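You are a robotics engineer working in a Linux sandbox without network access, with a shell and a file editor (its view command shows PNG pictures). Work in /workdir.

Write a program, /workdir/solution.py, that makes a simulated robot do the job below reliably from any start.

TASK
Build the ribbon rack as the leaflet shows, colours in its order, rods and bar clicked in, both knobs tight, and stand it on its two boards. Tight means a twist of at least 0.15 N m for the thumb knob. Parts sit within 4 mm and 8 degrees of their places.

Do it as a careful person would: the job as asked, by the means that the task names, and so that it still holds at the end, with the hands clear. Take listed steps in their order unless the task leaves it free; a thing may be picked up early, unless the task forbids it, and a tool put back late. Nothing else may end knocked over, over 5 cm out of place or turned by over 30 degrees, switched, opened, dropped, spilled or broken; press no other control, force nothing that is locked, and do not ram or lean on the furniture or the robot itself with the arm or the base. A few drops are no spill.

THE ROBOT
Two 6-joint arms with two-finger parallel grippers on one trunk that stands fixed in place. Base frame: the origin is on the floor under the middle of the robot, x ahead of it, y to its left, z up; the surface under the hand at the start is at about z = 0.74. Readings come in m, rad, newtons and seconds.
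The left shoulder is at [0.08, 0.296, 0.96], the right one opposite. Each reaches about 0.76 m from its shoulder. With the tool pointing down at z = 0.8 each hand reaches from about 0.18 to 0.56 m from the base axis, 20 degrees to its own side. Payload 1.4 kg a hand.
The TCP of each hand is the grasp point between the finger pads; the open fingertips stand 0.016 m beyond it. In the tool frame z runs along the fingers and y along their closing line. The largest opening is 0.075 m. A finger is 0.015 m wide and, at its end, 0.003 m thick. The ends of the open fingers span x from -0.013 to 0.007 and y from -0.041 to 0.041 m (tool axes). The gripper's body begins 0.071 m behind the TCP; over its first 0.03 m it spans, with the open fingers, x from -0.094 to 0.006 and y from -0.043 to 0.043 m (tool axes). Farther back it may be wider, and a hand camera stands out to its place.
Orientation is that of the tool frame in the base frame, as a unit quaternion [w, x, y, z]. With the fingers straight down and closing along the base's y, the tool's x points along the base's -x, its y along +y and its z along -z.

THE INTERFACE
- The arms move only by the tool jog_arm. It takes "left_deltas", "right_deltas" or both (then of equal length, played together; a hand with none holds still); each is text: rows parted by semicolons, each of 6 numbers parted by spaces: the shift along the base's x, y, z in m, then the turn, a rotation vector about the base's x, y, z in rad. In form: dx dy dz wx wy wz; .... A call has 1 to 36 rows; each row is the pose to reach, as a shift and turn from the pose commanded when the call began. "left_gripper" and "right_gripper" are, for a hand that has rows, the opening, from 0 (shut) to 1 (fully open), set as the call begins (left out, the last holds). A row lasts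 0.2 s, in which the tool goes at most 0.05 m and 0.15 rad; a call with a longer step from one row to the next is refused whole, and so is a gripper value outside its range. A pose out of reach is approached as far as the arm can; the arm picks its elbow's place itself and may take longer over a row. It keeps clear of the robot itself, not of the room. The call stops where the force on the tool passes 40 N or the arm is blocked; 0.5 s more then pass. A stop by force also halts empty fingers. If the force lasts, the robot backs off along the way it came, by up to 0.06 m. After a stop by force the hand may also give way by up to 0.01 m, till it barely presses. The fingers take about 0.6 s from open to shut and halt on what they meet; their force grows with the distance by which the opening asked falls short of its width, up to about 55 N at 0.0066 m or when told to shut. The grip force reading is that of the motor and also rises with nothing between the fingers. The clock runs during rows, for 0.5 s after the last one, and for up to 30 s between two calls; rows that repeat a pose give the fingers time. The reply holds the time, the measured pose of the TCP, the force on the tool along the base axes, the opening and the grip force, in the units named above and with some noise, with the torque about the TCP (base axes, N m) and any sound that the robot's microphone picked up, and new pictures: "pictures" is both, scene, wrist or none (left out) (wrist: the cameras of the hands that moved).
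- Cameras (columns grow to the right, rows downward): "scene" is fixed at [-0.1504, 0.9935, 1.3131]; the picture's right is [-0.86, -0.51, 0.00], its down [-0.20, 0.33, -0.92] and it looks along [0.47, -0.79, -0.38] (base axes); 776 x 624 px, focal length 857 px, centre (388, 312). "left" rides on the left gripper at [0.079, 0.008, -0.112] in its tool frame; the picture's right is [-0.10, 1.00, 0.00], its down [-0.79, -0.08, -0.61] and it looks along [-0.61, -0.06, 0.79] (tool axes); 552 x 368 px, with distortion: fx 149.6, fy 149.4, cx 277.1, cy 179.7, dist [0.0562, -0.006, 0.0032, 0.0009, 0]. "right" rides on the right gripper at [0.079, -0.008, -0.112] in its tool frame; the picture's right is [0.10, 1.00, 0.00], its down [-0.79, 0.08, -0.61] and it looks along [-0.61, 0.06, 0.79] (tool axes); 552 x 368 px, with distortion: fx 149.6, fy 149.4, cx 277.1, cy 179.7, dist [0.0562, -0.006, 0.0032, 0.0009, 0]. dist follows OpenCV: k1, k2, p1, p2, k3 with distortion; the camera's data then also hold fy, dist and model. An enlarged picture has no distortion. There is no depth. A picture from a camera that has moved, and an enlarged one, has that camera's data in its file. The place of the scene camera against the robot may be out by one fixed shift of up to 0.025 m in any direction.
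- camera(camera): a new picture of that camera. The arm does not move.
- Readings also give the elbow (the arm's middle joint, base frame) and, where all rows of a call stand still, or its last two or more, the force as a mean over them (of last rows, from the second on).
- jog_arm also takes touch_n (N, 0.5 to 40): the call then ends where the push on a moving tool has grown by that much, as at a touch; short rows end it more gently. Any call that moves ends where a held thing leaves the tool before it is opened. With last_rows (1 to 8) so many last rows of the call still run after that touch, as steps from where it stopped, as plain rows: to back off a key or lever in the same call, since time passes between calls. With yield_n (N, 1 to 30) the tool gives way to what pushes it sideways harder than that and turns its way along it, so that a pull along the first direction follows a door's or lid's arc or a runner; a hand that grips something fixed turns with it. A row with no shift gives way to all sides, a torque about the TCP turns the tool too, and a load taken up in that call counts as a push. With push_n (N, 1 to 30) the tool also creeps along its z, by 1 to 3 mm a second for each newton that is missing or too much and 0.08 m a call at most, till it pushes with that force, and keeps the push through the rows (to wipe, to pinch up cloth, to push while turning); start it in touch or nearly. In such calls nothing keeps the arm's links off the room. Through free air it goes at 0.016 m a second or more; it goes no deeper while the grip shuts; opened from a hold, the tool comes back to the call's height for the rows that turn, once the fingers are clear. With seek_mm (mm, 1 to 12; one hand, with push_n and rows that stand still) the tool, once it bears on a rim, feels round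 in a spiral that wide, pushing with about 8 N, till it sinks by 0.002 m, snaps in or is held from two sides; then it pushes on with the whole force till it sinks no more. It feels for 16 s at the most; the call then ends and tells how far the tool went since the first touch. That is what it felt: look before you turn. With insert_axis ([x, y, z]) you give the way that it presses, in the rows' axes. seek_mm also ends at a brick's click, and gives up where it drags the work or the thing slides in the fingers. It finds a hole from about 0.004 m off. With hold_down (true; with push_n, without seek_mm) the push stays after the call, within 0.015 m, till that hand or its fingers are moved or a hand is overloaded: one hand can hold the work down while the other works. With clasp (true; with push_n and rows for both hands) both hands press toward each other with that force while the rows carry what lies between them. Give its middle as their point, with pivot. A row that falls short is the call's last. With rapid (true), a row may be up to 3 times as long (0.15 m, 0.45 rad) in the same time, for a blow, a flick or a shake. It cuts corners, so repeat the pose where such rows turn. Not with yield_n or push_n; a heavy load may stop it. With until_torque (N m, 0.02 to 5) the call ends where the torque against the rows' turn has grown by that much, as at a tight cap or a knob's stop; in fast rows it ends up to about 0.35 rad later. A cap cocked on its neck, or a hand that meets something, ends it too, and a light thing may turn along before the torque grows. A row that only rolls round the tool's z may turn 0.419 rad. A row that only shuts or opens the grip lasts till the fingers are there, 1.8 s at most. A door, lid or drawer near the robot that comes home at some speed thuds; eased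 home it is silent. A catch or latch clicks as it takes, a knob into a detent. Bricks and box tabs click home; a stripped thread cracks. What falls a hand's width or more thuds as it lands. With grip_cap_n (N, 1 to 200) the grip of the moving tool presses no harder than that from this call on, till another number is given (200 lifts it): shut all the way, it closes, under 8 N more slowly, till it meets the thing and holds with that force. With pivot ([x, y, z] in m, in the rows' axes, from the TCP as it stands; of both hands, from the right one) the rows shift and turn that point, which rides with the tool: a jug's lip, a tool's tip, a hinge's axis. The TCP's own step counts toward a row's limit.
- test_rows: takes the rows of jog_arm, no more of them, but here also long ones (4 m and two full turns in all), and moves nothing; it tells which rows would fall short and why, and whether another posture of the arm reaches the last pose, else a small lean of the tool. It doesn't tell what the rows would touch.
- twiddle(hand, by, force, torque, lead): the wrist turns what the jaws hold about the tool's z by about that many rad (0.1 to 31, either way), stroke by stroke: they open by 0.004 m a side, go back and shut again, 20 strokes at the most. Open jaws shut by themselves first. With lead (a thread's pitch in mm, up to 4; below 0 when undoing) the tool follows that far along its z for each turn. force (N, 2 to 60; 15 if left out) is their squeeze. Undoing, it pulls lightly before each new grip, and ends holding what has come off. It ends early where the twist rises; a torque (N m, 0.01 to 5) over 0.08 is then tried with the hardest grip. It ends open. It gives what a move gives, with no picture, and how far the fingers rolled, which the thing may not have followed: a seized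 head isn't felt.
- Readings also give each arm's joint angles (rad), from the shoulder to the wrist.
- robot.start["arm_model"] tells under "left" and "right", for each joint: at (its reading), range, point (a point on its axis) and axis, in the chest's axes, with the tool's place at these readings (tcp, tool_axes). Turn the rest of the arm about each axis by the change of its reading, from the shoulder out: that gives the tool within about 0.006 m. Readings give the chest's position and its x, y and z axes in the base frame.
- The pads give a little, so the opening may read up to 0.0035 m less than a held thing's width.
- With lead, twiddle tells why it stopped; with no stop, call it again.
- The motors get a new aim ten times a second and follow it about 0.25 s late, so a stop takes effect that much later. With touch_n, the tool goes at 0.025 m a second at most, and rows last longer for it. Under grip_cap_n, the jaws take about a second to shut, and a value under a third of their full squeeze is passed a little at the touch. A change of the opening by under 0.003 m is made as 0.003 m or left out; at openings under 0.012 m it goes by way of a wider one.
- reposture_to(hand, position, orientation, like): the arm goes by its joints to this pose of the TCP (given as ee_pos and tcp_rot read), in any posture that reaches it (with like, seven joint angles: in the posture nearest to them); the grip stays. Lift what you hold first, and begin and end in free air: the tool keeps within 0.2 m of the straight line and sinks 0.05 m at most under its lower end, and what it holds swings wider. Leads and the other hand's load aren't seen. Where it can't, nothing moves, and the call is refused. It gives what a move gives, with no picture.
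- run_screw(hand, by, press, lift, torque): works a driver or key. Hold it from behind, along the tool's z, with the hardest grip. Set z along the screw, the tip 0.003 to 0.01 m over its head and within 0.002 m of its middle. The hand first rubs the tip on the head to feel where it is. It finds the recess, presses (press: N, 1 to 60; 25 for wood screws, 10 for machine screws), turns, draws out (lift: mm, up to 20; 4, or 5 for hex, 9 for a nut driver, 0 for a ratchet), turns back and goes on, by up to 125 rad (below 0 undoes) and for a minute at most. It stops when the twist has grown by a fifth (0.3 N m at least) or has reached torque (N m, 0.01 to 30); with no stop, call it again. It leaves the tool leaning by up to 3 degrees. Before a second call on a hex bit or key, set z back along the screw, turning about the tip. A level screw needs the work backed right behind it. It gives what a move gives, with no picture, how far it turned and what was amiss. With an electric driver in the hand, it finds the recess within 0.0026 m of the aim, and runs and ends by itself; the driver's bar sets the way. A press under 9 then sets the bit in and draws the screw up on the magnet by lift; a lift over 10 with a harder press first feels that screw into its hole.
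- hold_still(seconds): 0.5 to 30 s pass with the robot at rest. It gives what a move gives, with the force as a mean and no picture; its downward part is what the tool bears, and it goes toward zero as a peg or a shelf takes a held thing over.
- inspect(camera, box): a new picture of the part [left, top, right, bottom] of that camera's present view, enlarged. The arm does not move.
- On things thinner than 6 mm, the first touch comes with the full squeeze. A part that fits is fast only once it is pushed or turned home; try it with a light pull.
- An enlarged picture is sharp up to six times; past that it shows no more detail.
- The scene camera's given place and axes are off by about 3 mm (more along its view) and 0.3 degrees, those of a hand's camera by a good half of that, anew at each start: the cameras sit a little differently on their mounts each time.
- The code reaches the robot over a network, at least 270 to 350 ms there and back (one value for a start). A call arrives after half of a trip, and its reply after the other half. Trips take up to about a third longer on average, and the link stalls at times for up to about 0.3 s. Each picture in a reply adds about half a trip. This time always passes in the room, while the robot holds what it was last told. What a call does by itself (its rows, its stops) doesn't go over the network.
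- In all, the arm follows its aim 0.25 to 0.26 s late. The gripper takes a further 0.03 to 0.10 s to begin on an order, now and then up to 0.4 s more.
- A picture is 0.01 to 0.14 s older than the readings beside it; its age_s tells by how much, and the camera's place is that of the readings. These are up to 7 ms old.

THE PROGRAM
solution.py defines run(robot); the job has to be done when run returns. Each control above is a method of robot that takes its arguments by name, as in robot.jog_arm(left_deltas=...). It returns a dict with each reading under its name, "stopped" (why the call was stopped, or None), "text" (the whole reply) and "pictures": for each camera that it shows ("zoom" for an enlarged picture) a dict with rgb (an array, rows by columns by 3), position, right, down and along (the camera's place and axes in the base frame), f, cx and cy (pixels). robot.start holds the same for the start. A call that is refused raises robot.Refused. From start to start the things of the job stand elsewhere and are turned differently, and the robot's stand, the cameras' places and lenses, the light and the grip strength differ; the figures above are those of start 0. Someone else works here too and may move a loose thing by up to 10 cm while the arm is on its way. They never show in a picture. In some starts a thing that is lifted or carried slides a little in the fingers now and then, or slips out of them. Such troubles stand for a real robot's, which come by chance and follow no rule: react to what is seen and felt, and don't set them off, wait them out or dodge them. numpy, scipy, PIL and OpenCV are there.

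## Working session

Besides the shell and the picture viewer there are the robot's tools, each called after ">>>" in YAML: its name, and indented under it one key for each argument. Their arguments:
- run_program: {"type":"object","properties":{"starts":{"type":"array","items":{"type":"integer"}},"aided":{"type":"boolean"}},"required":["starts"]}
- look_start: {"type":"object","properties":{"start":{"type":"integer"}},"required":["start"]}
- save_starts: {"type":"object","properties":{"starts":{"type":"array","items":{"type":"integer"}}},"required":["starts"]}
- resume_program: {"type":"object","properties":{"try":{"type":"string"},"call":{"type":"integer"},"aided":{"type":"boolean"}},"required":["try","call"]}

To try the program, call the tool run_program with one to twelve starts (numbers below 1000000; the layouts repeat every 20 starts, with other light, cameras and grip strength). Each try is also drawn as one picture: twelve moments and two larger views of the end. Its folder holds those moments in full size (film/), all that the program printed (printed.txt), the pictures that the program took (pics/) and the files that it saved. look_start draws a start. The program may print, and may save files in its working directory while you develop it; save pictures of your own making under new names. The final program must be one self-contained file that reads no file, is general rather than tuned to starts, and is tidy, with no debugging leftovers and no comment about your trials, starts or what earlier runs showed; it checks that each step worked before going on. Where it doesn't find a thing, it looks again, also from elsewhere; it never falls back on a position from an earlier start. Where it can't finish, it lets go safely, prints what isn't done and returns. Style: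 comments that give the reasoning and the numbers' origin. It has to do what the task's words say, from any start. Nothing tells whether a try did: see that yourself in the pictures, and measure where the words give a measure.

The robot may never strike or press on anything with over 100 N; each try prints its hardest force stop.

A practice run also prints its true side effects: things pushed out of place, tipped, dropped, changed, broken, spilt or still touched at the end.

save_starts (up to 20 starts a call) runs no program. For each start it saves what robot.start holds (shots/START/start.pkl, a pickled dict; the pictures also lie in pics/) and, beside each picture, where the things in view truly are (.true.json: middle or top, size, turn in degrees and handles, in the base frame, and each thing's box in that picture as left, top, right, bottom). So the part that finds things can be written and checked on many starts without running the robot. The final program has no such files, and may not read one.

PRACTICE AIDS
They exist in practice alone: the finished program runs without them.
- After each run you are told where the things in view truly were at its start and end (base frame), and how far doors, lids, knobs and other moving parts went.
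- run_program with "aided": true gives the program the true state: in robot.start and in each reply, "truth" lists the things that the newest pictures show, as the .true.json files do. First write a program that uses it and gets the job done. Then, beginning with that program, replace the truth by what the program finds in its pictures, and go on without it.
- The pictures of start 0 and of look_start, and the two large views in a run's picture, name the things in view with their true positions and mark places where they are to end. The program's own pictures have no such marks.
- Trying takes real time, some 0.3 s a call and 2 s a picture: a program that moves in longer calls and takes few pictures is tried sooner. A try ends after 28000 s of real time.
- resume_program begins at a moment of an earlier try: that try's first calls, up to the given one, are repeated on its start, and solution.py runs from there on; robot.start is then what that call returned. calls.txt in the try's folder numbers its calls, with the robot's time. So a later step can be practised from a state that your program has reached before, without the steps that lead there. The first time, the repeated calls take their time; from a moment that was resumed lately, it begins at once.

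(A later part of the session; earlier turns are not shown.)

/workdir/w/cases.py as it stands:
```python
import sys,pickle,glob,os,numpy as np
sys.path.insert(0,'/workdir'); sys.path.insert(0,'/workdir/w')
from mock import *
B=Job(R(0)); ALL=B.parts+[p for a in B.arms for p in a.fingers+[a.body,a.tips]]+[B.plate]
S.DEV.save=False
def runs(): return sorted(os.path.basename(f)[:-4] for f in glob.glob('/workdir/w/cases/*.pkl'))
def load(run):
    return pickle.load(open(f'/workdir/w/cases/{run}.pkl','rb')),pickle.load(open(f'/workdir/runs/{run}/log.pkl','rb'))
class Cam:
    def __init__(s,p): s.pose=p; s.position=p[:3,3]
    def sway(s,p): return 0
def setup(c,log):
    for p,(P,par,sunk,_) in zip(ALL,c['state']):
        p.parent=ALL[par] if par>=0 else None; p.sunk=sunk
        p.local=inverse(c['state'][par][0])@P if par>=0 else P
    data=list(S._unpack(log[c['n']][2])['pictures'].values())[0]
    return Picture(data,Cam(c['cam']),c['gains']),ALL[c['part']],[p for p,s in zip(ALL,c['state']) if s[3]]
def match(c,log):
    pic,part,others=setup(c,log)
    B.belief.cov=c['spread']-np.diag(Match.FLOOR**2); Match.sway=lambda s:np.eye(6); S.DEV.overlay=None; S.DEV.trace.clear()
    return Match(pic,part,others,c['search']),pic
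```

```bash
cd /workdir && cat src/g_plan.py; sed -n 1,215p src/h_job.py
```

```text
# ---------------------------------------------------------------------------------------------------------------------
# Choosing grips and ways that the arm can reach and that touch nothing.

class Space:
    """What one arm has to keep clear of, as things now stand. The other hand can make room, so it counts only for a
    move that is about to be made."""

    FINGER_GAP, LOAD_GAP, BODY_GAP = 1.5 * MM, 3 * MM, 10 * MM

    def __init__(self, bench, arm, without=(), moving=False):
        self.arm, self.leaflet = arm, bench.leaflet
        things = [thing for thing in bench.solids() + bench.trays
                  if not thing.rides_on(arm) and thing not in without and (moving or thing.kind != "hand")]
        self.cloud = np.concatenate([put(thing.pose, thing.skin) for thing in things])
        self.known = {}

    def gap(self, block, frame):
        """How far a block is from everything else. The leaflet leans back by about 0.3."""
        corners = put(frame, block.corners)
        near = np.all((self.cloud > corners.min(axis=0) - 30 * MM) & (self.cloud < corners.max(axis=0) + 30 * MM), axis=1)
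        (foot, end), skin = self.leaflet, np.r_[corners, put(frame, block.skin)]
        return min(block.distance(put(inverse(frame), self.cloud[near])), PLATE.distance(skin), skin[:, 2].min() - TABLE,
                   np.maximum(foot + 0.3 * (skin[:, 2] - TABLE) - skin[:, 0], end - skin[:, 1]).min())

    def room(self, hand, opening):
        """Clearance to spare for the fingers and for the rest of the hand."""
        fingers = min(self.gap(block, hand @ pose([0, side * opening / 2, 0]))
                      for side, blocks in FINGERS.items() for block in blocks)
        return fingers - self.FINGER_GAP, min(self.gap(block, hand) for block in BODY) - self.BODY_GAP

    def ease(self, hand, opening, rise):
        """How comfortably the hand comes down by `rise` to this pose: up to 3, or minus infinity if it cannot."""
        key = (opening, rise, *np.round(hand[:3].ravel(), 3))
            self.known[key] = -np.inf
            ends = [hand, shifted(hand, rise * UP)]
            leeway = min(self.arm.leeway(end) for end in ends)
            if leeway > 0.1:
                fingers, body = np.min([self.room(end, opening) for end in ends], axis=0)
                eye, tip = put(hand, self.arm.mount[:3, 3]), put(hand, [[0, 0, 15 * MM]])
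                if min(fingers, body) > 0 and not screens(PLATE.planes - [0, 0, 0, 5 * MM], eye, tip)[0]:
                    self.known[key] = np.minimum([leeway / 0.5, fingers / (5 * MM), body / (12 * MM)], 1).sum()
                    self.known[key] -= 0.15 * abs(self.arm.solve(hand)[0][5])

    def way(self, goal, opening, load):
        """Corners of a way up, over and down, no higher than need be."""
        def spare(hand):
            gaps = self.room(hand, opening)
            return min(gaps if load is None else (*gaps, self.gap(load, hand) - self.LOAD_GAP))

        def corner(hand, height, pull):
            # High up the arm reaches less far, so the corners may have to be drawn in.
            inward = unit((self.arm.points[0] - hand[:3, 3]) * [1, 1, 0])
            return shifted(hand, pull * inward + max(height - hand[2, 3], 0) * UP)

        def clear(hand):
            # Moving fast, the arm strays by some millimetres; near the ends it may be as close as they are.
            need = min(8 * MM, *(gap + 0.1 * np.linalg.norm(hand[:3, 3] - at) - 1 * MM for at, gap in ends))
            return self.arm.leeway(hand) > least and spare(hand) > need

        start = self.arm.pose
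        ends = [(hand[:3, 3], spare(hand)) for hand in (start, goal)]
        # The shortest turn of the hand may lead through the last joint's stop; the mean of the joints does not.
        halfway = self.arm.kinematics((self.arm.angles + self.arm.solve(goal)[0]) / 2)[0][:3, :3]
        least = min(0.05, self.arm.leeway(start) - 0.02)
        for height in np.arange(min(start[2, 3], goal[2, 3]), 1.1, 20 * MM):
            for pulls in ((0, 0), (0.05, 0), (0, 0.05), (0.05, 0.05), (-0.05, 0), (0, -0.05)):
                first, last = corner(start, height, pulls[0]), corner(goal, height, pulls[1])
                middle = pose((first[:3, 3] + last[:3, 3]) / 2, halfway)
                legs = [(first, middle), (middle, last), (start, first), (last, goal)]
                if all(clear(hand) for leg in legs for hand in steps(*leg, 12 * MM)):
                    return first, middle, last, goal
        raise Mishap("there is no clear way for the arm")


def spun(frame):
    """The poses of a round part that differ only in how it is turned about its axis."""
    return [frame @ pose(axes=turn(angle * DEG * UP)) for angle in range(0, 360, 15)]


def pinch(point, yaw, pitch):
    """A hand's pose with the middle of its pads' last 18 mm at a point."""
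    axes = tool_axes(yaw, pitch * DEG)
    return pose(point - axes @ [-2 * MM, 0, 8 * MM], axes)


def grips(part):
    """Ways to take a part from above, in its own axes: the hand's pose and a mark against it. A leaning hand reaches
    farther, an upright one nearer."""
    def at(along, height, yaw, pitch):
        # The fingertips' lowest corner stays 3 to 4 mm above what the part lies on.
        return pinch(np.array([0, along, height + 4.5 * abs(np.sin(pitch * DEG))]) * MM, yaw, pitch)

    if part.kind == "board":
        return [(at(along, 12.5, yaw, pitch), abs(along) / 60 + abs(pitch - 10) / 60)
                for along in (0, -20, 20, -40, 40) for yaw in (np.pi / 2, -np.pi / 2) for pitch in (-10, 0, 10, 20, 30, 38)]
    height, pitches, best = {"rod": (58, (12, 22, 32), 22), "roll": (12.5, (-18, -8, 0, 8, 18, 28), 12),
                             "knob": (12.5, (-15, 0, 12, 24), 0)}[part.kind]
    return [(frame @ at(0, height, 0, pitch), abs(pitch - best) / 40) for frame in spun(pose()) for pitch in pitches]


def girth(part):
    """A part's width between the fingers, and the opening to come and go with."""
    width = {"board": BOARD_WIDTH, "rod": 11.5 * MM, "roll": 2 * ROLL_RADIUS, "knob": 2 * KNOB_RADIUS,
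             "rack": BOARD_THICK}[part.kind]
    return width, min(OPENING, width + 16 * MM)


def stroke(arm, knob):
    """Poses of an upright hand on a knob, 0.1 rad apart, for the longest turn to the right that the arm can make."""
    point = knob.position + 13.5 * MM * UP
    hands = [pinch(point, yaw_of(point - arm.points[0]) - step / 10, 0) for step in range(-18, 19)]
    runs = groupby(hands, lambda hand: arm.leeway(hand) > 0.15)
    return max((list(run) for reachable, run in runs if reachable), key=len, default=[])


def tipped(point, yaw, angle):
    """The rack's pose when it is tipped about the teal board's square-cornered edge, whose middle is at `point`."""
    return pose(point, turn(yaw * UP) @ turn([0, angle, 0])) @ pose([-BOARD_WIDTH / 2, 0, 0])


# The rack is taken by the closing board's thickness, at the edge that ends on top. Midway between the rods, where its
# weight is centred, the rolls leave room for a finger to go 14 mm deep.
RACK_PINCH = np.array([5 * MM - BOARD_WIDTH / 2, (HOLES["middle"][1] + HOLES["far"][1]) / 2, SPAN + 1.5 * BOARD_THICK])
RACK_GRIP = pose(RACK_PINCH, turn([0, -np.pi / 2, 0])) @ pinch(np.zeros(3), np.pi / 2, 5)


class Goal:
    """Where a part is to go: poses on a frame (None: the table) that would all do, and the height to come down from."""

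    def __init__(self, onto, seats, rise):
        self.onto, self.seats, self.rise = onto, seats, rise

    def world(self, seat):
        return seat if self.onto is None else self.onto.pose @ seat

    def best(self, space, part, hold):
        """The ease of the best seat for a part that lies in the hand as `hold`, and that seat."""
        rated = [(space.ease(self.world(seat) @ inverse(hold), girth(part)[1], self.rise), seat) for seat in self.seats]
        return max([(-np.inf, None)] + rated, key=lambda pair: pair[0])
# ---------------------------------------------------------------------------------------------------------------------
# Handling parts.

class Hands(Bench):
    """Finds, fetches and sets down parts with whichever arm suits."""

    NUDGED, MOVED = doubt(3, 0.5, 0.3, 3), doubt(10, 1, 0.5, 10)
    SLID, SLID_FAR = doubt(0.8, 0.8, 1.2, 0.5), doubt(5, 5, 10, 5)

    def __init__(self, robot):
        super().__init__(robot)
        self.random = np.random.default_rng(0)
        self.whim = 0.0

    def riders(self, carrier):
        return [part for part in self.parts if part.found and part.rides_on(carrier)]

    def travel(self, arm, goal, opening=None, exact=False):
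        load = [put(inverse(arm.pose) @ part.pose, part.skin[::3]) for part in self.riders(arm)]
        load = Block(np.concatenate(load)) if load else None
        corners = Space(self, arm, moving=True).way(goal, max(arm.width, opening or 0), load)
        self.guard(arm, arm.move(*corners, opening=opening, exact=exact))

    def guard(self, arm, reply):
        """Checks that a move went through, and that what the hand held is still there."""
        for part in self.parts:
            if part.parent is arm and arm.width + PAD_GIVE < girth(part)[0] - 4 * MM:
                part.attach(None)
                part.found, part.fallen = False, True
                raise Mishap(f"the {part.name} is not in the fingers")
        if reply["stopped"]:
            raise Mishap(f"the {arm.side} arm was stopped: {reply['stopped']}")

    def station(self, arm, goal):
        if np.linalg.norm(twist_between(arm.pose, goal) * [1, 1, 1, 0.3, 0.3, 0.3]) > 25 * MM:
            self.travel(arm, goal, OPENING if not self.riders(arm) else None)

    def make_room(self, arm, point):
        """Takes the other arm away if it is near where this one is to work."""
        other = self.other(arm)
        if (other.pose[1, 3] - point[1]) * other.sign < 0.23:
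            self.station(other, pose([0.28, 0.44 * other.sign, 0.97], tool_axes(0, 12 * DEG)))

    def watch(self, arm):
        """Holds a camera where it sees the rack from the side, through the gap between its fingers."""
        rack = self.base.position
        self.station(arm, pose([rack[0], rack[1] + 0.28 * arm.sign, 0.91], tool_axes(-90 * DEG * arm.sign, 30 * DEG)))

    def other(self, arm):
        return self.right if arm is self.left else self.left

    def overlook(self, arm, x=0.30, y=0.22):
        self.travel(arm, pose([x, y * arm.sign, 0.99], tool_axes(0, 12 * DEG)))
        return arm.picture()

    def survey(self):
        """Finds all the parts, and learns how the cameras sit from the look of their own fingertips."""
        for arm in self.arms:
            arm.move(pose([0.30, 0.22 * arm.sign, 0.99], tool_axes(0, 12 * DEG)), opening=OPENING)
            self.see(arm.picture(arm.tips.edges(arm.camera.position)["at"]), arm.tips)
        for arm, parts in ((self.left, [self.base, *self.rolls.values()]),
                           (self.right, [self.lid, *self.rods, self.bar, *self.knobs])):
            overview = arm.picture()
            if self.base.found:
                self.look(arm, self.base)
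            for part in parts:
                self.spot(arm, overview, part)
        for part in self.parts:
            if not part.found:
                self.find(part)
        self.place_trays()

    def find(self, part):
        """Looks for a part from one place after another."""
        dbg("find", part.name)
        arms = sorted(self.arms, key=lambda arm: -arm.sign * part.position[1])
        for x, y in ((0.30, 0.22), (0.38, 0.05), (0.26, 0.36), (0.26, 0.05)):
            for arm in arms:
                self.make_room(arm, [x, y * arm.sign])
                if self.spot(arm, self.overlook(arm, x, y), part):
                    return
        raise Trouble(f"the {part.name} is nowhere to be seen")

    def track(self, arm, part, *doubts):
        """Learns where a part is from a picture, allowing for more and more that may have happened to it."""
        before = self.belief.cov.copy()
        for sigma in doubts:
            part.loosen(sigma)
            if self.look(arm, part, margin=10 + 1500 * sigma[0])[0]:
                return True
        self.belief.cov = before
        return False

    def keep_track(self, part, *arms):
        """Looks at a part on the table with these cameras; at least one has to see it."""
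        if not any([self.track(arm, part, np.zeros(6), self.NUDGED, self.MOVED) for arm in arms]):
            part.found = False
            raise Mishap(f"the {part.name} is not where it was")

    def confirm(self, arm, part):
        """Checks that a part sits on the rack as it should, with either camera."""
        for eye in (arm, self.other(arm)):
            if self.track(eye, self.base, np.zeros(6), self.NUDGED, self.MOVED) and self.look(eye, part)[0]:
                return
        part.attach(None)
        part.found, part.fallen = False, True
        raise Mishap(f"the {part.name} does not sit as it should")

    def choose(self, part, goal):
        """The best arm and grip for taking a part to its goal, or None."""
        rated = []
        carried = [part] + self.riders(part)
        half = girth(part)[1] / MM / 2
        jaws = taper((17, -7, 5.5, -half, half), (-14, -28, 6, -half, half))
        for arm in self.arms:
            here, there = Space(self, arm), Space(self, arm, carried)
            for grip, mark in grips(part):
                hand = part.pose @ grip
                ease = here.ease(hand, girth(part)[1], self.headroom(part, hand))
                # Nothing else, such as a tray's rim, may come between the fingers.
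                between = there.gap(jaws, hand)
                if ease > 0 and between > 0.5 * MM:
                    ease += min(between / (3 * MM), 1) + goal.best(there, part, inverse(grip))[0]
                    rated.append((ease - mark + self.whim * self.random.normal(), arm, grip))
        ease, *choice = max(rated, key=lambda entry: entry[0], default=[-np.inf])
        dbg("choose", part.name, "%.2f" % ease, *([choice[0].side, _where_hand(part.pose @ choice[1])] if choice else []))
        return choice if ease > -np.inf else None

    def headroom(self, part, hand):
        """How far over its grip the hand has to be for the fingertips to clear the part by about 15 mm."""
        return round(put(part.pose, part.skin)[:, 2].max() + 32 * MM - hand[2, 3], 2)

    def pick(self, arm, part, grip):
        self.make_room(arm, part.position)
        rise = self.headroom(part, part.pose @ grip)
        self.travel(arm, shifted(part.pose @ grip, rise * UP), girth(part)[1], exact=True)
        self.keep_track(part, arm)
        arm.settle(shifted(part.pose @ grip, rise * UP), 3 * MM)
        self.guard(arm, arm.move(part.pose @ grip, exact=True, touch_n=6))
        self.keep_track(part, arm)
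        arm.settle(part.pose @ grip, 1.2 * MM, touch_n=6)
        arm.grip(0)
        if abs(arm.width + PAD_GIVE - girth(part)[0]) > 2 * MM:
            arm.grip(girth(part)[1])
            arm.move(shifted(arm.pose, rise * UP), stride=15 * MM)
            part.loosen(self.NUDGED)
            raise Mishap(f"the fingers did not close on the {part.name} alone")
        part.attach(arm)
        part.sunk = part.fallen = False
        part.loosen(doubt(1, 0.5, 1, 1))
        self.guard(arm, arm.move(shifted(arm.pose, 25 * MM * UP), stride=8 * MM))
        self.check_hold(arm, part)

    def check_hold(self, arm, part):
        if not self.track(arm, part, self.SLID, self.SLID_FAR):
            raise Mishap(f"the {part.name} lies oddly in the fingers")

    def fetch(self, part, goal):
        """Gets a part into a hand that can take it to its goal. Gives the arm and the seat."""
        for _ in range(4):
            if not part.found:
                self.find(part)
            if part.parent not in self.arms:
                choice = self.choose(part, goal) or self.choose(part, self.stopover(part, goal))
                self.pick(choice[0], part, choice[1])
            arm = part.parent
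            seat = goal.best(Space(self, arm), part, part.local)[1]
            if seat is not None:
                return arm, seat
            self.lay(part, self.stopover(part, goal))
        raise Mishap(f"no grip suits the {part.name}")

    def stopover(self, part, goal):
        """A free place on the table or a tray that the part can be taken to now, and to its goal from there."""
        parent, local = part.parent, part.local
        carried = [part] + self.riders(part)
        space = Space(self, self.left, carried)
        shape, home = Block(part.skin[::3]), goal.world(goal.seats[0])[:2, 3]
        spots = [(x, y) for x in np.arange(self.front + 50 * MM, 0.46, 25 * MM) for y in np.arange(-0.3, 0.31, 25 * MM)]
        spots.sort(key=lambda spot: np.linalg.norm(spot - (home + part.position[:2]) / 2) + 2 * abs(spot[0] - 0.33))
        for spot in spots:
            for frame in spun(pose([*spot, self.floor(spot)]))[::2 if part.kind == "board" else 24]:
                if shape.distance(put(inverse(frame), space.cloud)) < 12 * MM:
                    continue
                stop = Goal(None, [frame] if part.kind == "board" else spun(frame), 25 * MM)
                if parent in self.arms:
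                    there = stop.best(Space(self, parent), part, local)[1] is not None
                else:
                    there = self.choose(part, stop)
                part.parent, part.local = None, frame
                onward = there and self.choose(part, goal)
                part.parent, part.local = parent, local
                if onward:
                    return stop
        raise Trouble(f"the {part.name} cannot be reached")

    def bring(self, part, goal):
        """Fetches a part and holds it over its seat. Gives the arm, and the hand's pose for any height over the seat."""
        if goal.onto is not None and not self.base.found:
            self.find(self.base)
        arm, seat = self.fetch(part, goal)

        def aim(height):
            return shifted(goal.world(seat), height * UP) @ inverse(part.local)

        self.make_room(arm, goal.world(seat)[:3, 3])
        self.travel(arm, aim(goal.rise), exact=True)
        return arm, aim

    def let_go(self, arm, part, onto, local, sigma, rise):
        arm.press(0)
        arm.grip(girth(part)[1] - 4 * MM)
        part.assume(onto, local, sigma)
        arm.move(shifted(arm.pose, rise * UP), stride=15 * MM)
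```

```bash
cd /workdir && sed -n 215,500p src/h_job.py; cat src/z_dev.py; cat w/x_full.py w/x_resume.py; cat build.py
```

```text
    def lay(self, part, goal):
        """Puts a part down on the table or a tray."""
        arm, aim = self.bring(part, goal)
        self.check_hold(arm, part)
        self.set_down(arm, part, aim(0) @ part.local)

    def set_down(self, arm, part, seat):
        arm.creep(shifted(seat, -1.5 * MM * UP) @ inverse(part.local), touch_n=4)
        self.guard(arm, arm.press(1))
        seat = pose([*part.position[:2], seat[2, 3]], seat[:3, :3])
        self.let_go(arm, part, None, seat, doubt(3, 0.3, 0.1, 2), self.headroom(part, arm.pose))
        self.keep_track(part, arm)

    def line_up(self, arm, part, aim, height, landmarks):
        """Holds a part just over where it goes in, by what both cameras see of it and of the rack. One camera alone
        cannot tell well how far away a thing is."""
        self.check_hold(arm, part)
        self.watch(self.other(arm))
        self.keep_track(self.base, *self.arms)
        for _ in range(2):
            self.look(self.other(arm), part, also=landmarks, margin=30)
            arm.settle(aim(height), 0.8 * MM, touch_n=4)
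            self.look(arm, part, *landmarks)
        arm.settle(aim(height), 0.6 * MM, touch_n=4)

    def feel_in(self, arm, part, aim, mouth):
        """Lowers a part 5 mm into a fit whose rim it meets at the height `mouth`. If it stops on the rim, the soft arm
        presses with only 3 N, but may drag the rack a little. So the rack is looked at anew, and after three misses
        spots round about are tried."""
        # Going down, the joints' friction takes the hand off its line, mostly outward.
        stray = 0.9 * MM * unit((arm.pose[:3, 3] - arm.points[0])[:2])
        for shift in [np.zeros(2)] * 3 + [radius * np.array([np.cos(angle), np.sin(angle)])
                                          for radius in (1.2 * MM, 2.4 * MM) for angle in np.arange(5) * 144 * DEG]:
            self.guard(arm, arm.creep(shifted(aim(mouth - 5 * MM), [*shift - stray, 0])))
            miss = twist_between(aim(mouth - 5 * MM), arm.pose)
            dbg("feel", part.name, shift * 1e3, stray * 1e3, miss[:3] * 1e3)
            if miss[2] < 2.3 * MM:
                return True
            stray += 0.4 * (miss[:2] - shift)
            arm.move(shifted(aim(mouth + 3 * MM), [*shift - stray, 0]))
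            self.base.loosen(doubt(1.5, 0, 0, 1))
            part.loosen(doubt(0.2, 0.2, 0.3, 0.2))
            self.look(self.other(arm), part, self.base)
        return False

    def back_out(self, arm, aim, height, message):
        arm.press(0)
        arm.move(shifted(arm.pose, (aim(height)[2, 3] - arm.pose[2, 3]) * UP), stride=8 * MM)
        raise Mishap(message)


# ---------------------------------------------------------------------------------------------------------------------
# The job, in the leaflet's order.

STACKS = {"far": ["purple", "blue", "pink", "black"], "middle": ["red", "orange", "yellow", "green"]}
TIGHT = 0.23    # N m; 0.15 is asked for, and the reading has some 0.03 of noise and as much of friction in it


class Job(Hands):
    def lane(self):
        """How far ahead the rack's middle is to be, and the y of the trays' rims to its right and left. Both upright
        hands reach only about 0.45 m from their shoulders, so it is kept near."""
        x = max(0.32, self.front + BOARD_LENGTH / 2 - 10 * MM)
        left, right = (put(tray.pose, tray.skin) for tray in self.trays)
        left, right = (rim[np.abs(rim[:, 0] - x) < BOARD_LENGTH / 2 + 5 * MM, 1] for rim in (left, right))
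        return x, right.max(), left.min()

    @property
    def front(self):
        """The table reaches at least this near."""
        return min(put(tray.pose, tray.skin)[:, 0].min() for tray in self.trays)

    def lay_base(self):
        x, right, left = self.lane()
        y = np.clip(-0.01, right + 48 * MM, left - 48 * MM)
        self.lay(self.base, Goal(None, [pose([x, y, TABLE], turn(-90 * DEG * UP))], 25 * MM))

    def plant(self, rod, hole):
        seat = pose(HOLES[hole] + BOARD_THICK * UP)
        arm, aim = self.bring(rod, Goal(self.base, spun(seat), TENON + 15 * MM))

        self.line_up(arm, rod, aim, TENON + 4 * MM, [self.base])
        if not self.feel_in(arm, rod, aim, TENON):
            self.back_out(arm, aim, TENON + 15 * MM, f"the {rod.name} did not find its hole")
        self.guard(arm, arm.creep(shifted(arm.pose, (aim(-1 * MM)[2, 3] - arm.pose[2, 3]) * UP)))
        self.base.loosen(doubt(2, 0, 0, 2))
        dbg("proud", (arm.pose[2, 3] - aim(0)[2, 3]) * 1e3)
        # It clicks in at 12 to 18 N.
        if not any("snap" in arm.press(newtons)["text"] for newtons in (14, 20, 26, 32)):
            self.back_out(arm, aim, TENON + 15 * MM, f"the {rod.name} did not click in")
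        self.let_go(arm, rod, self.base, seat, doubt(0.1, 0.2, 0.3, 0), self.headroom(rod, arm.pose))
        self.confirm(arm, rod)

    def thread(self, colour, hole):
        roll, rod = self.rolls[colour], self.posts[hole]
        level = sum(ROLL_HEIGHTS[below] for below in STACKS[hole][:STACKS[hole].index(colour)])
        # The stud would meet the palm, so the lowest rolls slide the last part of the way by themselves.
        start = max(level, 50 * MM)
        top = SPAN + STUD - start
        arm, aim = self.bring(roll, Goal(rod, spun(pose(start * UP)), top + 15 * MM))
        self.line_up(arm, roll, aim, top + 4 * MM, [self.base, rod])
        # The bore passes the stud freely, but can catch on the rod's shoulder, 2 mm below its top.
        if not self.feel_in(arm, roll, aim, SPAN - 2 * MM - start):
            self.back_out(arm, aim, top + 15 * MM, f"the {roll.name} did not go onto its rod")
        space = Space(self, arm)
        low = min([0] + [height for height in np.arange(level - start, 0, 2 * MM)
                         if space.room(aim(height), arm.width)[1] > -5 * MM])
        self.guard(arm, arm.creep(aim(low)))
        dbg("roll at", put(inverse(rod.pose), roll.position) * 1e3, "wanted", (start + low) * 1e3)
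        self.base.loosen(doubt(1, 0, 0, 1))
        self.let_go(arm, roll, rod, pose(level * UP), doubt(0.7, 0.5, 0.5, 0), aim(top + 15 * MM)[2, 3] - arm.pose[2, 3])
        self.confirm(arm, roll)

    def close(self):
        seat = pose((BOARD_THICK + SPAN) * UP)
        arm, aim = self.bring(self.lid, Goal(self.base, [seat], STUD + 15 * MM))
        self.line_up(arm, self.lid, aim, STUD + 4 * MM, [self.base, self.bar, *self.rods])
        if not (self.feel_in(arm, self.lid, aim, STUD) and self.feel_in(arm, self.lid, aim, PIN - 1 * MM)):
            self.back_out(arm, aim, STUD + 15 * MM, "the closing board did not go onto the studs")
        self.guard(arm, arm.creep(aim(-2 * MM)))
        self.base.loosen(doubt(1, 0, 0, 1))
        dbg("lid at", put(inverse(self.base.pose), self.lid.position) * 1e3)
        self.let_go(arm, self.lid, self.base, seat, doubt(0.5, 0.5, 0.5, 0.5), 45 * MM)
        self.confirm(arm, self.lid)

    def cap(self, knob, hole):
        rod, tip = self.posts[hole], STUD - BOARD_THICK
        seat = pose((SPAN + BOARD_THICK) * UP)
        arm, aim = self.bring(knob, Goal(rod, spun(seat), tip + 15 * MM))
        self.line_up(arm, knob, aim, tip + 4 * MM, [self.base, self.lid, rod])
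        if not self.feel_in(arm, knob, aim, tip):
            self.back_out(arm, aim, tip + 15 * MM, "the knob did not go onto its stud")
        # The thread takes hold about 4 mm above the board.
        self.guard(arm, arm.creep(aim(3 * MM)))
        self.base.loosen(doubt(1, 0, 0, 1))
        self.let_go(arm, knob, rod, shifted(seat, 4 * MM * UP), doubt(0.2, 1, 0.5, 0), self.headroom(knob, arm.pose))
        self.confirm(arm, knob)

    def tighten(self, knob):
        """Screws a knob down stroke by stroke. The hand pushes down as it turns, as only the table's friction keeps
        the rack from turning along."""
        if not self.base.found:
            self.find(self.base)
        arm = max((self.right, self.left), key=lambda arm: len(stroke(arm, knob)))
        self.make_room(arm, knob.position)
        self.travel(arm, shifted(stroke(arm, knob)[0], 25 * MM * UP), 45 * MM, exact=True)
        twist = 0
        # Four turns of 1 mm take about eight strokes.
        for _ in range(24):
            self.keep_track(self.base, arm)
            self.look(arm, knob, margin=20)
            hands = stroke(arm, knob)
            arm.settle(hands[0], 1 * MM)
            arm.grip(0)
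            dbg("stroke", len(hands), "gap", (knob.local[2, 3] - SPAN - BOARD_THICK) * 1e3)
            if abs(arm.width + PAD_GIVE - girth(knob)[0]) < 2.5 * MM:
                twist = self.twist(arm, knob, len(hands) - 1, seated=twist > 0.1)
            arm.press(0)
            arm.grip(45 * MM)
            self.base.loosen(doubt(2, 0, 0, 3))
            knob.loosen(doubt(0, 0.5, 0, 0))
            if twist >= TIGHT:
                arm.move(shifted(arm.pose, 25 * MM * UP), stride=15 * MM)
                self.keep_track(self.base, arm)
                self.look(arm, knob, margin=20)
                dbg("tight, gap", (knob.local[2, 3] - SPAN - BOARD_THICK) * 1e3)
                if knob.local[2, 3] > SPAN + BOARD_THICK + 1.5 * MM:
                    raise Mishap("the knob stuck before it was down")
                return
            here = np.argmin([np.linalg.norm(twist_between(arm.pose, hand)[3:]) for hand in hands])
            self.guard(arm, arm.move(*hands[here:0:-12], hands[0]))
        raise Mishap("the knob does not get tight")

    def twist(self, arm, knob, count, seated):
        """Turns a gripped knob by up to `count` tenths of a radian: quickly until it seats, and then bit by bit under
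        a harder push until it is tight. Gives the last twist felt."""
        arm.press(10)
        start, twists = arm.pose, [0, 0]
        path = [arm.reading_for(swivelled(start, knob.position, -step / 10 * UP)) for step in range(1, count + 1)]
        if not seated:
            rows = [arm.pressing(10, reading) for reading in path]
            if not arm.jog(rows[:34] + rows[:34][-1:] * 2, until_torque=0.12)["stopped"]:
                return 0
        here = np.argmin([np.linalg.norm(twist_between(arm.reading, reading)[3:]) for reading in path])
        # Under 30 N the rack begins to turn along at about 0.28 N m.
        self.guard(arm, arm.press(30))
        for reading in path[here + 1:]:
            self.guard(arm, arm.jog([arm.pressing(30, reading)] * 4))
            twists.append(arm.torque[2])
            dbg("twist", arm.torque, arm.force)
            if min(twists[-2:]) >= TIGHT:
                break
        return min(twists[-2:])

    def take_rack(self, arm):
        """Gets the rack into the hand, 15 mm above the table."""
        rack = self.base

        def hand(back):
            return rack.pose @ swivelled(RACK_GRIP, RACK_PINCH, [0, lean, 0]) @ pose([0, 0, -back])

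        # While the rack lies flat, this grip needs a level hand, which the wrist cannot quite give. So the hand leans,
        # grips lightly, and lets the rack swing into line with its fingers as it lifts.
        for lean in np.arange(0, 21, 2) * DEG:
            if min(arm.leeway(hand(0)), arm.leeway(hand(30 * MM))) > 0.25:
                break
        dbg("lean", lean / DEG)
        self.watch(self.other(arm))
        self.travel(arm, hand(30 * MM), girth(rack)[1], exact=True)
        for back in (22 * MM, 0):
            self.keep_track(rack, *self.arms)
            self.guard(arm, arm.move(hand(back), exact=True, touch_n=6))
        self.keep_track(rack, arm)
        arm.settle(hand(0), 1.2 * MM, touch_n=6)
        arm.grip(0, grip_cap_n=10)
        arm.move(shifted(arm.pose, (15 * MM + BOARD_WIDTH * np.sin(lean)) * UP), stride=3 * MM)
        arm.grip(0, grip_cap_n=200)
        rack.assume(arm, inverse(RACK_GRIP), doubt(3, 1, 1.5, 3))
        self.guard(arm, arm.move(arm.pose))
        self.check_hold(arm, rack)

    def stand_up(self):
        """Tips the rack to the right, onto the boards' square-cornered edges, and sets it down between the trays."""
        arm, rack = self.left, self.base
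        rack.kind = rack.name = "rack"
        if not rack.found:
            self.find(rack)
        if rack.parent is not arm:
            self.take_rack(arm)
        x, right, left = self.lane()
        spot = np.array([x, min(left - 20 * MM, max(0.07, right + 140 * MM)), TABLE])
        edge, yaw = put(rack.pose, [BOARD_WIDTH / 2, 0, 0]), yaw_of(rack.pose[:3, 1]) - np.pi / 2
        # The edge gets over its spot in the first half of the turn, so a slip would leave the rack between the trays.
        angles = np.linspace(angle_between(rack.axis, UP), np.pi / 2, 13)[1:]
        path = [tipped(edge + share * (spot + 15 * MM * UP - edge), yaw - share * wrapped(yaw + np.pi / 2), angle)
                for share, angle in zip(np.minimum(np.arange(1, 13) / 6, 1), angles)]
        self.guard(arm, arm.move(*(frame @ inverse(rack.local) for frame in path), exact=True))
        self.check_hold(arm, rack)
        self.look(self.other(arm), rack, margin=20)
        seat = tipped(spot, -np.pi / 2, np.pi / 2)
        self.guard(arm, arm.move(shifted(seat, 7 * MM * UP) @ inverse(rack.local), exact=True))
        self.set_down(arm, rack, seat)

    def steps(self):
        self.posts = dict(zip(("middle", "far"), self.rods))
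        yield "finding the parts", self.survey
        yield "laying the teal board", self.lay_base
        for hole, rod in {"bar": self.bar, **self.posts}.items():
            yield f"clicking the {rod.name} into the {hole} hole", partial(self.plant, rod, hole)
        for layer in range(4):
            for hole, colours in STACKS.items():
                yield f"putting on the {colours[layer]} roll", partial(self.thread, colours[layer], hole)
        yield "putting on the closing board", self.close
        for knob, hole in zip(self.knobs, STACKS):
            yield f"putting a knob on the {hole} rod", partial(self.cap, knob, hole)
            yield f"tightening the {hole} knob", partial(self.tighten, knob)
        yield "standing the rack up", self.stand_up

    def persist(self, name, step):
        for attempt in range(6):
            self.whim = 0.2 * attempt
            try:
                return step()
            except Mishap as mishap:
                print(f"While {name}: {mishap}.")
                dbg("MISHAP", mishap)
        raise Trouble(f"{name} failed again and again")


def run(robot):
    job = Job(robot)
    for name, step in job.steps():
        checkpoint(job, name.replace(" ", "_"))
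        job.persist(name, step)
    checkpoint(job, "end")
# ===================== development harness (not part of the final program) =====================
import sys as _sys, types as _types, pickle as _pickle, time as _time, os as _os, traceback as _tb
np.set_printoptions(precision=2, suppress=True, linewidth=220)
_mod = _types.ModuleType('sol'); _sys.modules['sol'] = _mod
for _k, _v in list(globals().items()):
    if isinstance(_v, type) and _v.__module__ == Belief.__module__ and _k != 'Belief':
        _v.__module__ = 'sol'; setattr(_mod, _k, _v)
Belief.__module__ = 'sol'; _mod.Belief = Belief
DEV = _types.SimpleNamespace(n=0, log=[], truth=None, pic=None, out='.', trace=[], job=None, overlay=None, time=0, save=True)

def dbg(*a):
    DEV.trace.append('[%d] ' % DEV.n + ' '.join(str(x) for x in a))

def _pack(reply):
    r = dict(reply); r['pictures'] = {}
    for k, p in (reply.get('pictures') or {}).items():
        p = dict(p); p['rgb'] = cv2.imencode('.png', np.ascontiguousarray(p['rgb']))[1].tobytes(); r['pictures'][k] = p
    return r

def _unpack(reply):
    r = dict(reply); r['pictures'] = {}
    for k, p in reply['pictures'].items():
        p = dict(p); p['rgb'] = cv2.imdecode(np.frombuffer(p['rgb'], np.uint8), 1); r['pictures'][k] = p
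    return r

_KNOWN = ('time', 'left_', 'right_', 'chest', 'left joints', 'right joints', 'truth')
def _extra(text):
    return ' | '.join(l for l in text.split('\n') if l.strip() and not l.startswith(_KNOWN))[:420]

class _Robot:
    def __init__(s, robot):
        s._r = robot; s.start = robot.start; s.Refused = robot.Refused
        DEV.log.append(('start', None, _pack(robot.start))); DEV.truth = robot.start.get('truth')
    def __reduce__(s): return (str, ('robot',))
    def __getattr__(s, name):
        def call(**kw):
            try:
                reply = getattr(s._r, name)(**kw)
            except s.Refused as e:
                DEV.n += 1; DEV.log.append((name, kw, str(e))); dbg(name, 'REFUSED', e); raise
            DEV.n += 1; DEV.log.append((name, kw, _pack(reply)))
            if reply.get('truth'): DEV.truth = reply['truth']
            if reply.get('pictures'): _flush(); DEV.pic = DEV.n
            if 'left_ee_pos' in reply:
                DEV.time = reply['time']
                h = kw.get('hand') or ('left' if 'left_deltas' in kw else 'right')
                o = {k: (round(v, 3) if isinstance(v, float) else np.round(v, 2).tolist() if isinstance(v, list) else v) for k, v in kw.items() if not k.endswith('deltas') and k != 'hand'}
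                d = kw.get(h + '_deltas', '0 0 0 0 0 0').split(';'); last = np.array(d[-1].split(), float)
                dbg('  ~', name[:4], h[0], '%dr' % len(d), (last[:3] * 1e3).round(1), '%.1f°' % np.degrees(np.linalg.norm(last[3:])), o or '', '->', (np.array(reply[h + '_ee_pos']) * 1e3).round(1),
                    'F', np.array(reply[h + '_wrist_force']).round(0), *(('T', np.array(reply[h + '_torque'])) if name == 'twiddle' or abs(np.array(reply[h + '_torque'])).max() > .12 else ()), 'w %.1f' % (reply[h + '_gripper_width'] * 1e3), 't%.0f' % reply['time'], reply['stopped'] or '', _extra(reply['text']))
            return reply
        return call

def _flush():
    if DEV.overlay is not None and DEV.save:
        cv2.imwrite('%s/v%03d.jpg' % (DEV.out, DEV.pic or 0), DEV.overlay[..., ::-1], [cv2.IMWRITE_JPEG_QUALITY, 88])
    DEV.overlay = None

_match_init, _match_accept = Match.__init__, Match.accept
def _init(s, picture, part, others, *a, **k):
    _match_init(s, picture, part, others, *a, **k); s._pic = picture
    if DEV.overlay is None: DEV.overlay = np.clip(picture.rgb, 0, 255).astype(np.uint8).copy()
    if s.count >= 10:
        for p, h in zip(s.outline.pixels, s.hits):
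            cv2.circle(DEV.overlay, tuple(((p - .5) * 16).astype(int).tolist()), 10, (0, 255, 0) if h else (255, 0, 255), -1, cv2.LINE_AA, 4)
        dbg('    match', part.name, 'q %.2f n %d s %.1f' % (s.quality, s.count, s.surprise), 'mm', (s.twist[:3] * 1e3).round(1), 'deg', np.degrees(s.twist[3:]).round(1), 'f %.0f' % picture.lens.focal[0])
    else: dbg('    match', part.name, 'unseen', s.count)
def _accept(s):
    _match_accept(s); dbg('      took', s.part.name, _where(s.part))
    for hook in getattr(DEV, 'hooks', []): hook(s)
Match.__init__, Match.accept = _init, _accept

def _where(f):
    p = f.pose
    return '%s yaw %.1f tilt %.1f' % ((p[:3, 3] * 1e3).round(1), np.degrees(yaw_of(p[:3, 0])), np.degrees(angle_between(p[:3, 2], UP)))

def _where_hand(p):
    return '%s yaw %.0f pitch %.0f' % ((p[:3, 3] * 1e3).round(0), np.degrees(yaw_of(np.cross(p[:3, 1], UP))), np.degrees(np.arctan2(p[:3, 2] @ unit(np.cross(p[:3, 1], UP)), -p[2, 2])))

def checkpoint(job, label):
    dbg('=====', label, 't %.0f cpu %.0f' % (DEV.time, _time.process_time()))
    if DEV.save: _pickle.dump((job, label, DEV.n), open('%s/ck%03d_%s.pkl' % (DEV.out, DEV.n, label), 'wb'))

def restore(path, robot):
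    job, label, DEV.n = _pickle.load(open(path, 'rb'))
    job.robot = robot
    for arm in (job.left, job.right): arm.robot = robot
    return job, label

_run = run
def run(robot):
    try:
        _run(_Robot(robot))
    except Exception:
        print(_tb.format_exc()[-1500:]); dbg(_tb.format_exc())
    finally:
        _flush()
        open(DEV.out + '/trace.txt', 'w').write('\n'.join(DEV.trace) + '\n')
        if DEV.save and not getattr(DEV, 'offline', False): _pickle.dump(DEV.log, open('log.pkl', 'wb'))
        print('calls', DEV.n, 'pics', sum(1 for l in DEV.log if isinstance(l[2], dict) and l[2]['pictures']), 'cpu %.0f' % _time.process_time())
def run(robot):
    job = Job(robot)
    for name, step in job.steps():
        checkpoint(job, name.replace(" ", "_"))
        job.persist(name, step)
    checkpoint(job, "end")
    for arm in job.arms: job.make_room(arm, [0.3, 0.22 * arm.sign]); job.overlook(arm)
def run(robot):
    path, until = (open('/workdir/w/resume.txt').read().split() + [None])[:2]
    job, label = restore('/workdir/runs/' + path, robot)
    go = False
    for name, step in job.steps():
        tag = name.replace(" ", "_")
        go = go or tag == label
        if go:
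            checkpoint(job, tag)
            if until and until in tag: return
            job.persist(name, step)
    checkpoint(job, "end")
import sys,glob,re
# usage: build.py final | dev [extra files...]
mode=sys.argv[1]; files=sorted(glob.glob('src/[a-h]_*.py'))
if mode=='dev': files+=sys.argv[2:]+['src/z_dev.py']
s='\n\n'.join(open(f).read().rstrip('\n')+'\n' for f in files)
if mode=='final': s=''.join(l for l in s.splitlines(True) if not re.match(r'\s*(dbg|checkpoint)\(',l))
open('solution.py','w').write(s); compile(s,'solution.py','exec'); print(len(s.splitlines()),'lines')
```

```bash
cd /workdir && ls runs | tr '\n' ' '; echo; grep -l "left the tool" runs/*/trace.txt; for f in $(grep -l "left the tool" runs/*/trace.txt); do echo $f; grep -n "left the tool" $f | cut -c1-260; grep -n "=====" $f | cut -c1-80 | head -30; done; echo; grep -H "MISHAP" runs/*/trace.txt | cut -c1-200
```

```text
002_start4 003_start6 004_start4 005_start14 005_start16 005_start6 006_start14 007_start0 008_start0 009_start14 009_start4 010_start14 011_start14 012_start4 013_start14 014_start0 014_start14 015_start0 015_start14 016_start14 017_start14 018_start0 018_start4 018_start6 019_start4 020_start4 021_start4 022_start4 023_start18 023_start2 023_start5 023_start9 
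runs/016_start14/trace.txt
runs/018_start6/trace.txt
runs/016_start14/trace.txt
406:[361]   ~ jog_ r 27r [ 16.1 195.5 118.2] 2.6°  -> [ 292.4 -132.3  844.2] F [-0. -0. -0.] w 0.0 t828 stopped in row 7 (right hand): the held thing left the tool; the commanded pose is now the measured one stopped in row 7 (right hand): the held thing left t
1:[174] ===== putting_on_the_red_roll t 0 cpu 0
55:[199] ===== putting_on_the_blue_roll t 446 cpu 3
107:[222] ===== putting_on_the_orange_roll t 501 cpu 6
161:[246] ===== putting_on_the_pink_roll t 558 cpu 9
230:[280] ===== putting_on_the_yellow_roll t 636 cpu 13
283:[304] ===== putting_on_the_black_roll t 691 cpu 15
337:[327] ===== putting_on_the_green_roll t 742 cpu 18
392:[351] ===== putting_on_the_closing_board t 797 cpu 21
491:[399] ===== end t 901 cpu 25
runs/018_start6/trace.txt
806:[382]   ~ jog_ r 7r [ 0.4 -0.1 25.2] 0.1°  -> [ 287.  -167.4  789.6] F [ 1. -0.  0.] w 0.0 t888 stopped in row 6 (right hand): the held thing left the tool; the commanded pose is now the measured one stopped in row 6 (right hand): the held thing left the t
1:[0] ===== finding_the_parts t 0 cpu 0
41:[23] ===== laying_the_teal_board t 5 cpu 3
65:[40] ===== clicking_the_guide_bar_into_the_bar_hole t 62 cpu 4
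126:[74] ===== clicking_the_rod_into_the_middle_hole t 149 cpu 6
185:[105] ===== clicking_the_rod_into_the_far_hole t 227 cpu 8
242:[134] ===== putting_on_the_purple_roll t 296 cpu 11
300:[161] ===== putting_on_the_red_roll t 367 cpu 14
390:[199] ===== putting_on_the_blue_roll t 454 cpu 20
443:[223] ===== putting_on_the_orange_roll t 511 cpu 25
497:[247] ===== putting_on_the_pink_roll t 568 cpu 28
552:[271] ===== putting_on_the_yellow_roll t 623 cpu 31
609:[299] ===== putting_on_the_black_roll t 693 cpu 33
740:[349] ===== putting_on_the_green_roll t 801 cpu 39
795:[374] ===== putting_on_the_closing_board t 859 cpu 43
885:[416] ===== end t 958 cpu 49

runs/014_start0/trace.txt:[121] MISHAP the rod did not click in
runs/014_start0/trace.txt:[135] MISHAP the rod did not click in
runs/014_start0/trace.txt:[146] MISHAP the rod did not click in
runs/014_start0/trace.txt:[162] MISHAP the rod did not click in
runs/014_start0/trace.txt:[176] MISHAP the rod did not click in
runs/014_start0/trace.txt:[192] MISHAP the rod did not click in
runs/014_start14/trace.txt:[51] MISHAP there is no clear way for the arm
runs/014_start14/trace.txt:[51] MISHAP there is no clear way for the arm
runs/014_start14/trace.txt:[51] MISHAP there is no clear way for the arm
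runs/014_start14/trace.txt:[51] MISHAP there is no clear way for the arm
runs/014_start14/trace.txt:[51] MISHAP there is no clear way for the arm
runs/014_start14/trace.txt:[51] MISHAP there is no clear way for the arm
runs/015_start0/trace.txt:[163] MISHAP the teal board is not where it was
runs/015_start14/trace.txt:[198] MISHAP the teal board is not where it was
runs/016_start14/trace.txt:[252] MISHAP the pink roll is not where it was
runs/016_start14/trace.txt:[361] MISHAP the closing board is not in the fingers
runs/018_start0/trace.txt:[139] MISHAP the rod did not find its hole
runs/018_start6/trace.txt:[182] MISHAP the red roll did not go onto its rod
runs/018_start6/trace.txt:[320] MISHAP the black roll did not go onto its rod
runs/018_start6/trace.txt:[333] MISHAP the black roll did not go onto its rod
runs/018_start6/trace.txt:[382] MISHAP the closing board is not in the fingers
runs/023_start18/trace.txt:[271] MISHAP the yellow roll is not where it was
runs/023_start5/trace.txt:[343] MISHAP the green roll lies oddly in the fingers
runs/023_start5/trace.txt:[346] MISHAP the green roll lies oddly in the fingers
runs/023_start5/trace.txt:[349] MISHAP the green roll lies oddly in the fingers
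runs/023_start5/trace.txt:[352] MISHAP the green roll lies oddly in the fingers
runs/023_start5/trace.txt:[355] MISHAP the green roll lies oddly in the fingers
runs/023_start5/trace.txt:[358] MISHAP the green roll lies oddly in the fingers
runs/023_start9/trace.txt:[300] MISHAP the black roll lies oddly in the fingers
runs/023_start9/trace.txt:[303] MISHAP the black roll lies oddly in the fingers
runs/023_start9/trace.txt:[330] MISHAP the green roll is not where it was
```

```bash
cd /workdir && ls runs/023_start2 | head -20; cat runs/023_start2/printed.txt; cat tr.sh; cat w/reg.py; cat w/pl.py
```

```text
calls.txt
ck000_finding_the_parts.pkl
ck022_laying_the_teal_board.pkl
ck038_clicking_the_guide_bar_into_the_bar_hole.pkl
ck078_clicking_the_rod_into_the_middle_hole.pkl
ck111_clicking_the_rod_into_the_far_hole.pkl
ck142_putting_on_the_purple_roll.pkl
ck171_putting_on_the_red_roll.pkl
ck197_putting_on_the_blue_roll.pkl
ck221_putting_on_the_orange_roll.pkl
ck246_putting_on_the_pink_roll.pkl
ck271_putting_on_the_yellow_roll.pkl
ck300_putting_on_the_black_roll.pkl
ck323_putting_on_the_green_roll.pkl
ck352_putting_on_the_closing_board.pkl
ck383_putting_a_knob_on_the_far_rod.pkl
ck413_tightening_the_far_knob.pkl
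ck493_putting_a_knob_on_the_middle_rod.pkl
ck518_tightening_the_middle_knob.pkl
ck600_standing_the_rack_up.pkl
calls 629 pics 251 cpu 51
#!/bin/bash
# tr.sh run from to : compact trace
awk -v a=$2 -v b=$3 '{n=substr($1,2,length($1)-2)+0; if(n>=a && n<=b) print}' runs/$1/trace.txt | grep -v '  took' | sed -E "s/ +/ /g; s/\{'(left|right)_gripper': /{g /; s/jog_ //" | cut -c1-${4:-150}
from cases import *
import collections,multiprocessing as mp
pat=sys.argv[1] if len(sys.argv)>1 else ''
def one(r):
    C,log=load(r); out=[]
    for c in C:
        if pat in c['name'] and c['count']>=10:
            m,_=match(c,log); d=m.twist-c['twist']
            out.append((r,c['n'],c['name'],c['held'],c['q'],m.quality,np.linalg.norm(d[:3])*1e3,np.degrees(np.linalg.norm(d[3:5])),c['count'],c['surprise'],getattr(m,'surprise',0)))
    return out
with mp.Pool(2) as p: A=sum(p.map(one,runs()),[])
pickle.dump(A,open('reg.pkl','wb'))
D=collections.defaultdict(list)
for a in A: D[a[2],a[3]].append(a[4:6]+a[9:11])
for k,v in sorted(D.items()):
    v=np.array(v); print('%-14s %d %4d'%(*k,len(v)),'old',np.percentile(v[:,0],[2,10,50]),'new',np.percentile(v[:,1],[2,10,50]),'fails',(v[:,0]<.6).sum(),(v[:,1]<.6).sum(),'surprise>2',((v[:,2]>2)&(v[:,0]>=.6)).sum(),((v[:,3]>2)&(v[:,1]>=.6)).sum())
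for a in A:
    if a[8]>40 and max(a[4:6])>=.6 and (a[6]>.6 or a[5]<.6): print('%s %d %s %d q %.2f>%.2f d %.1fmm %.1fdeg n %d s %.1f>%.1f'%a)
from mock import *
import time
for n in map(int,sys.argv[2:]):
    b=stand_in(n); t=time.time(); out=[]
    for name,step in b.steps():
        k=len(S.DEV.trace)
        try: step()
        except (Mishap,Trouble) as e: out.append('FAIL %s: %s'%(name,e)); break
        tr=S.DEV.trace[k:]; ch=[l for l in tr if 'choose' in l]
        if sys.argv[1]=='v': print(name,*tr[:6],sep='\n   ')
        if ch: out.append(ch[-1].split('yaw')[0].split('[')[1].split()[-1][0]+ch[-1].split()[-1]+('*%d'%len(ch) if len(ch)>1 else '')+('!' if any('LEEWAY' in l for l in tr) else ''))
    print(n,'%.0fs'%(time.time()-t),(b.base.position[:2]*1e3).round(),*out,flush=True)
```

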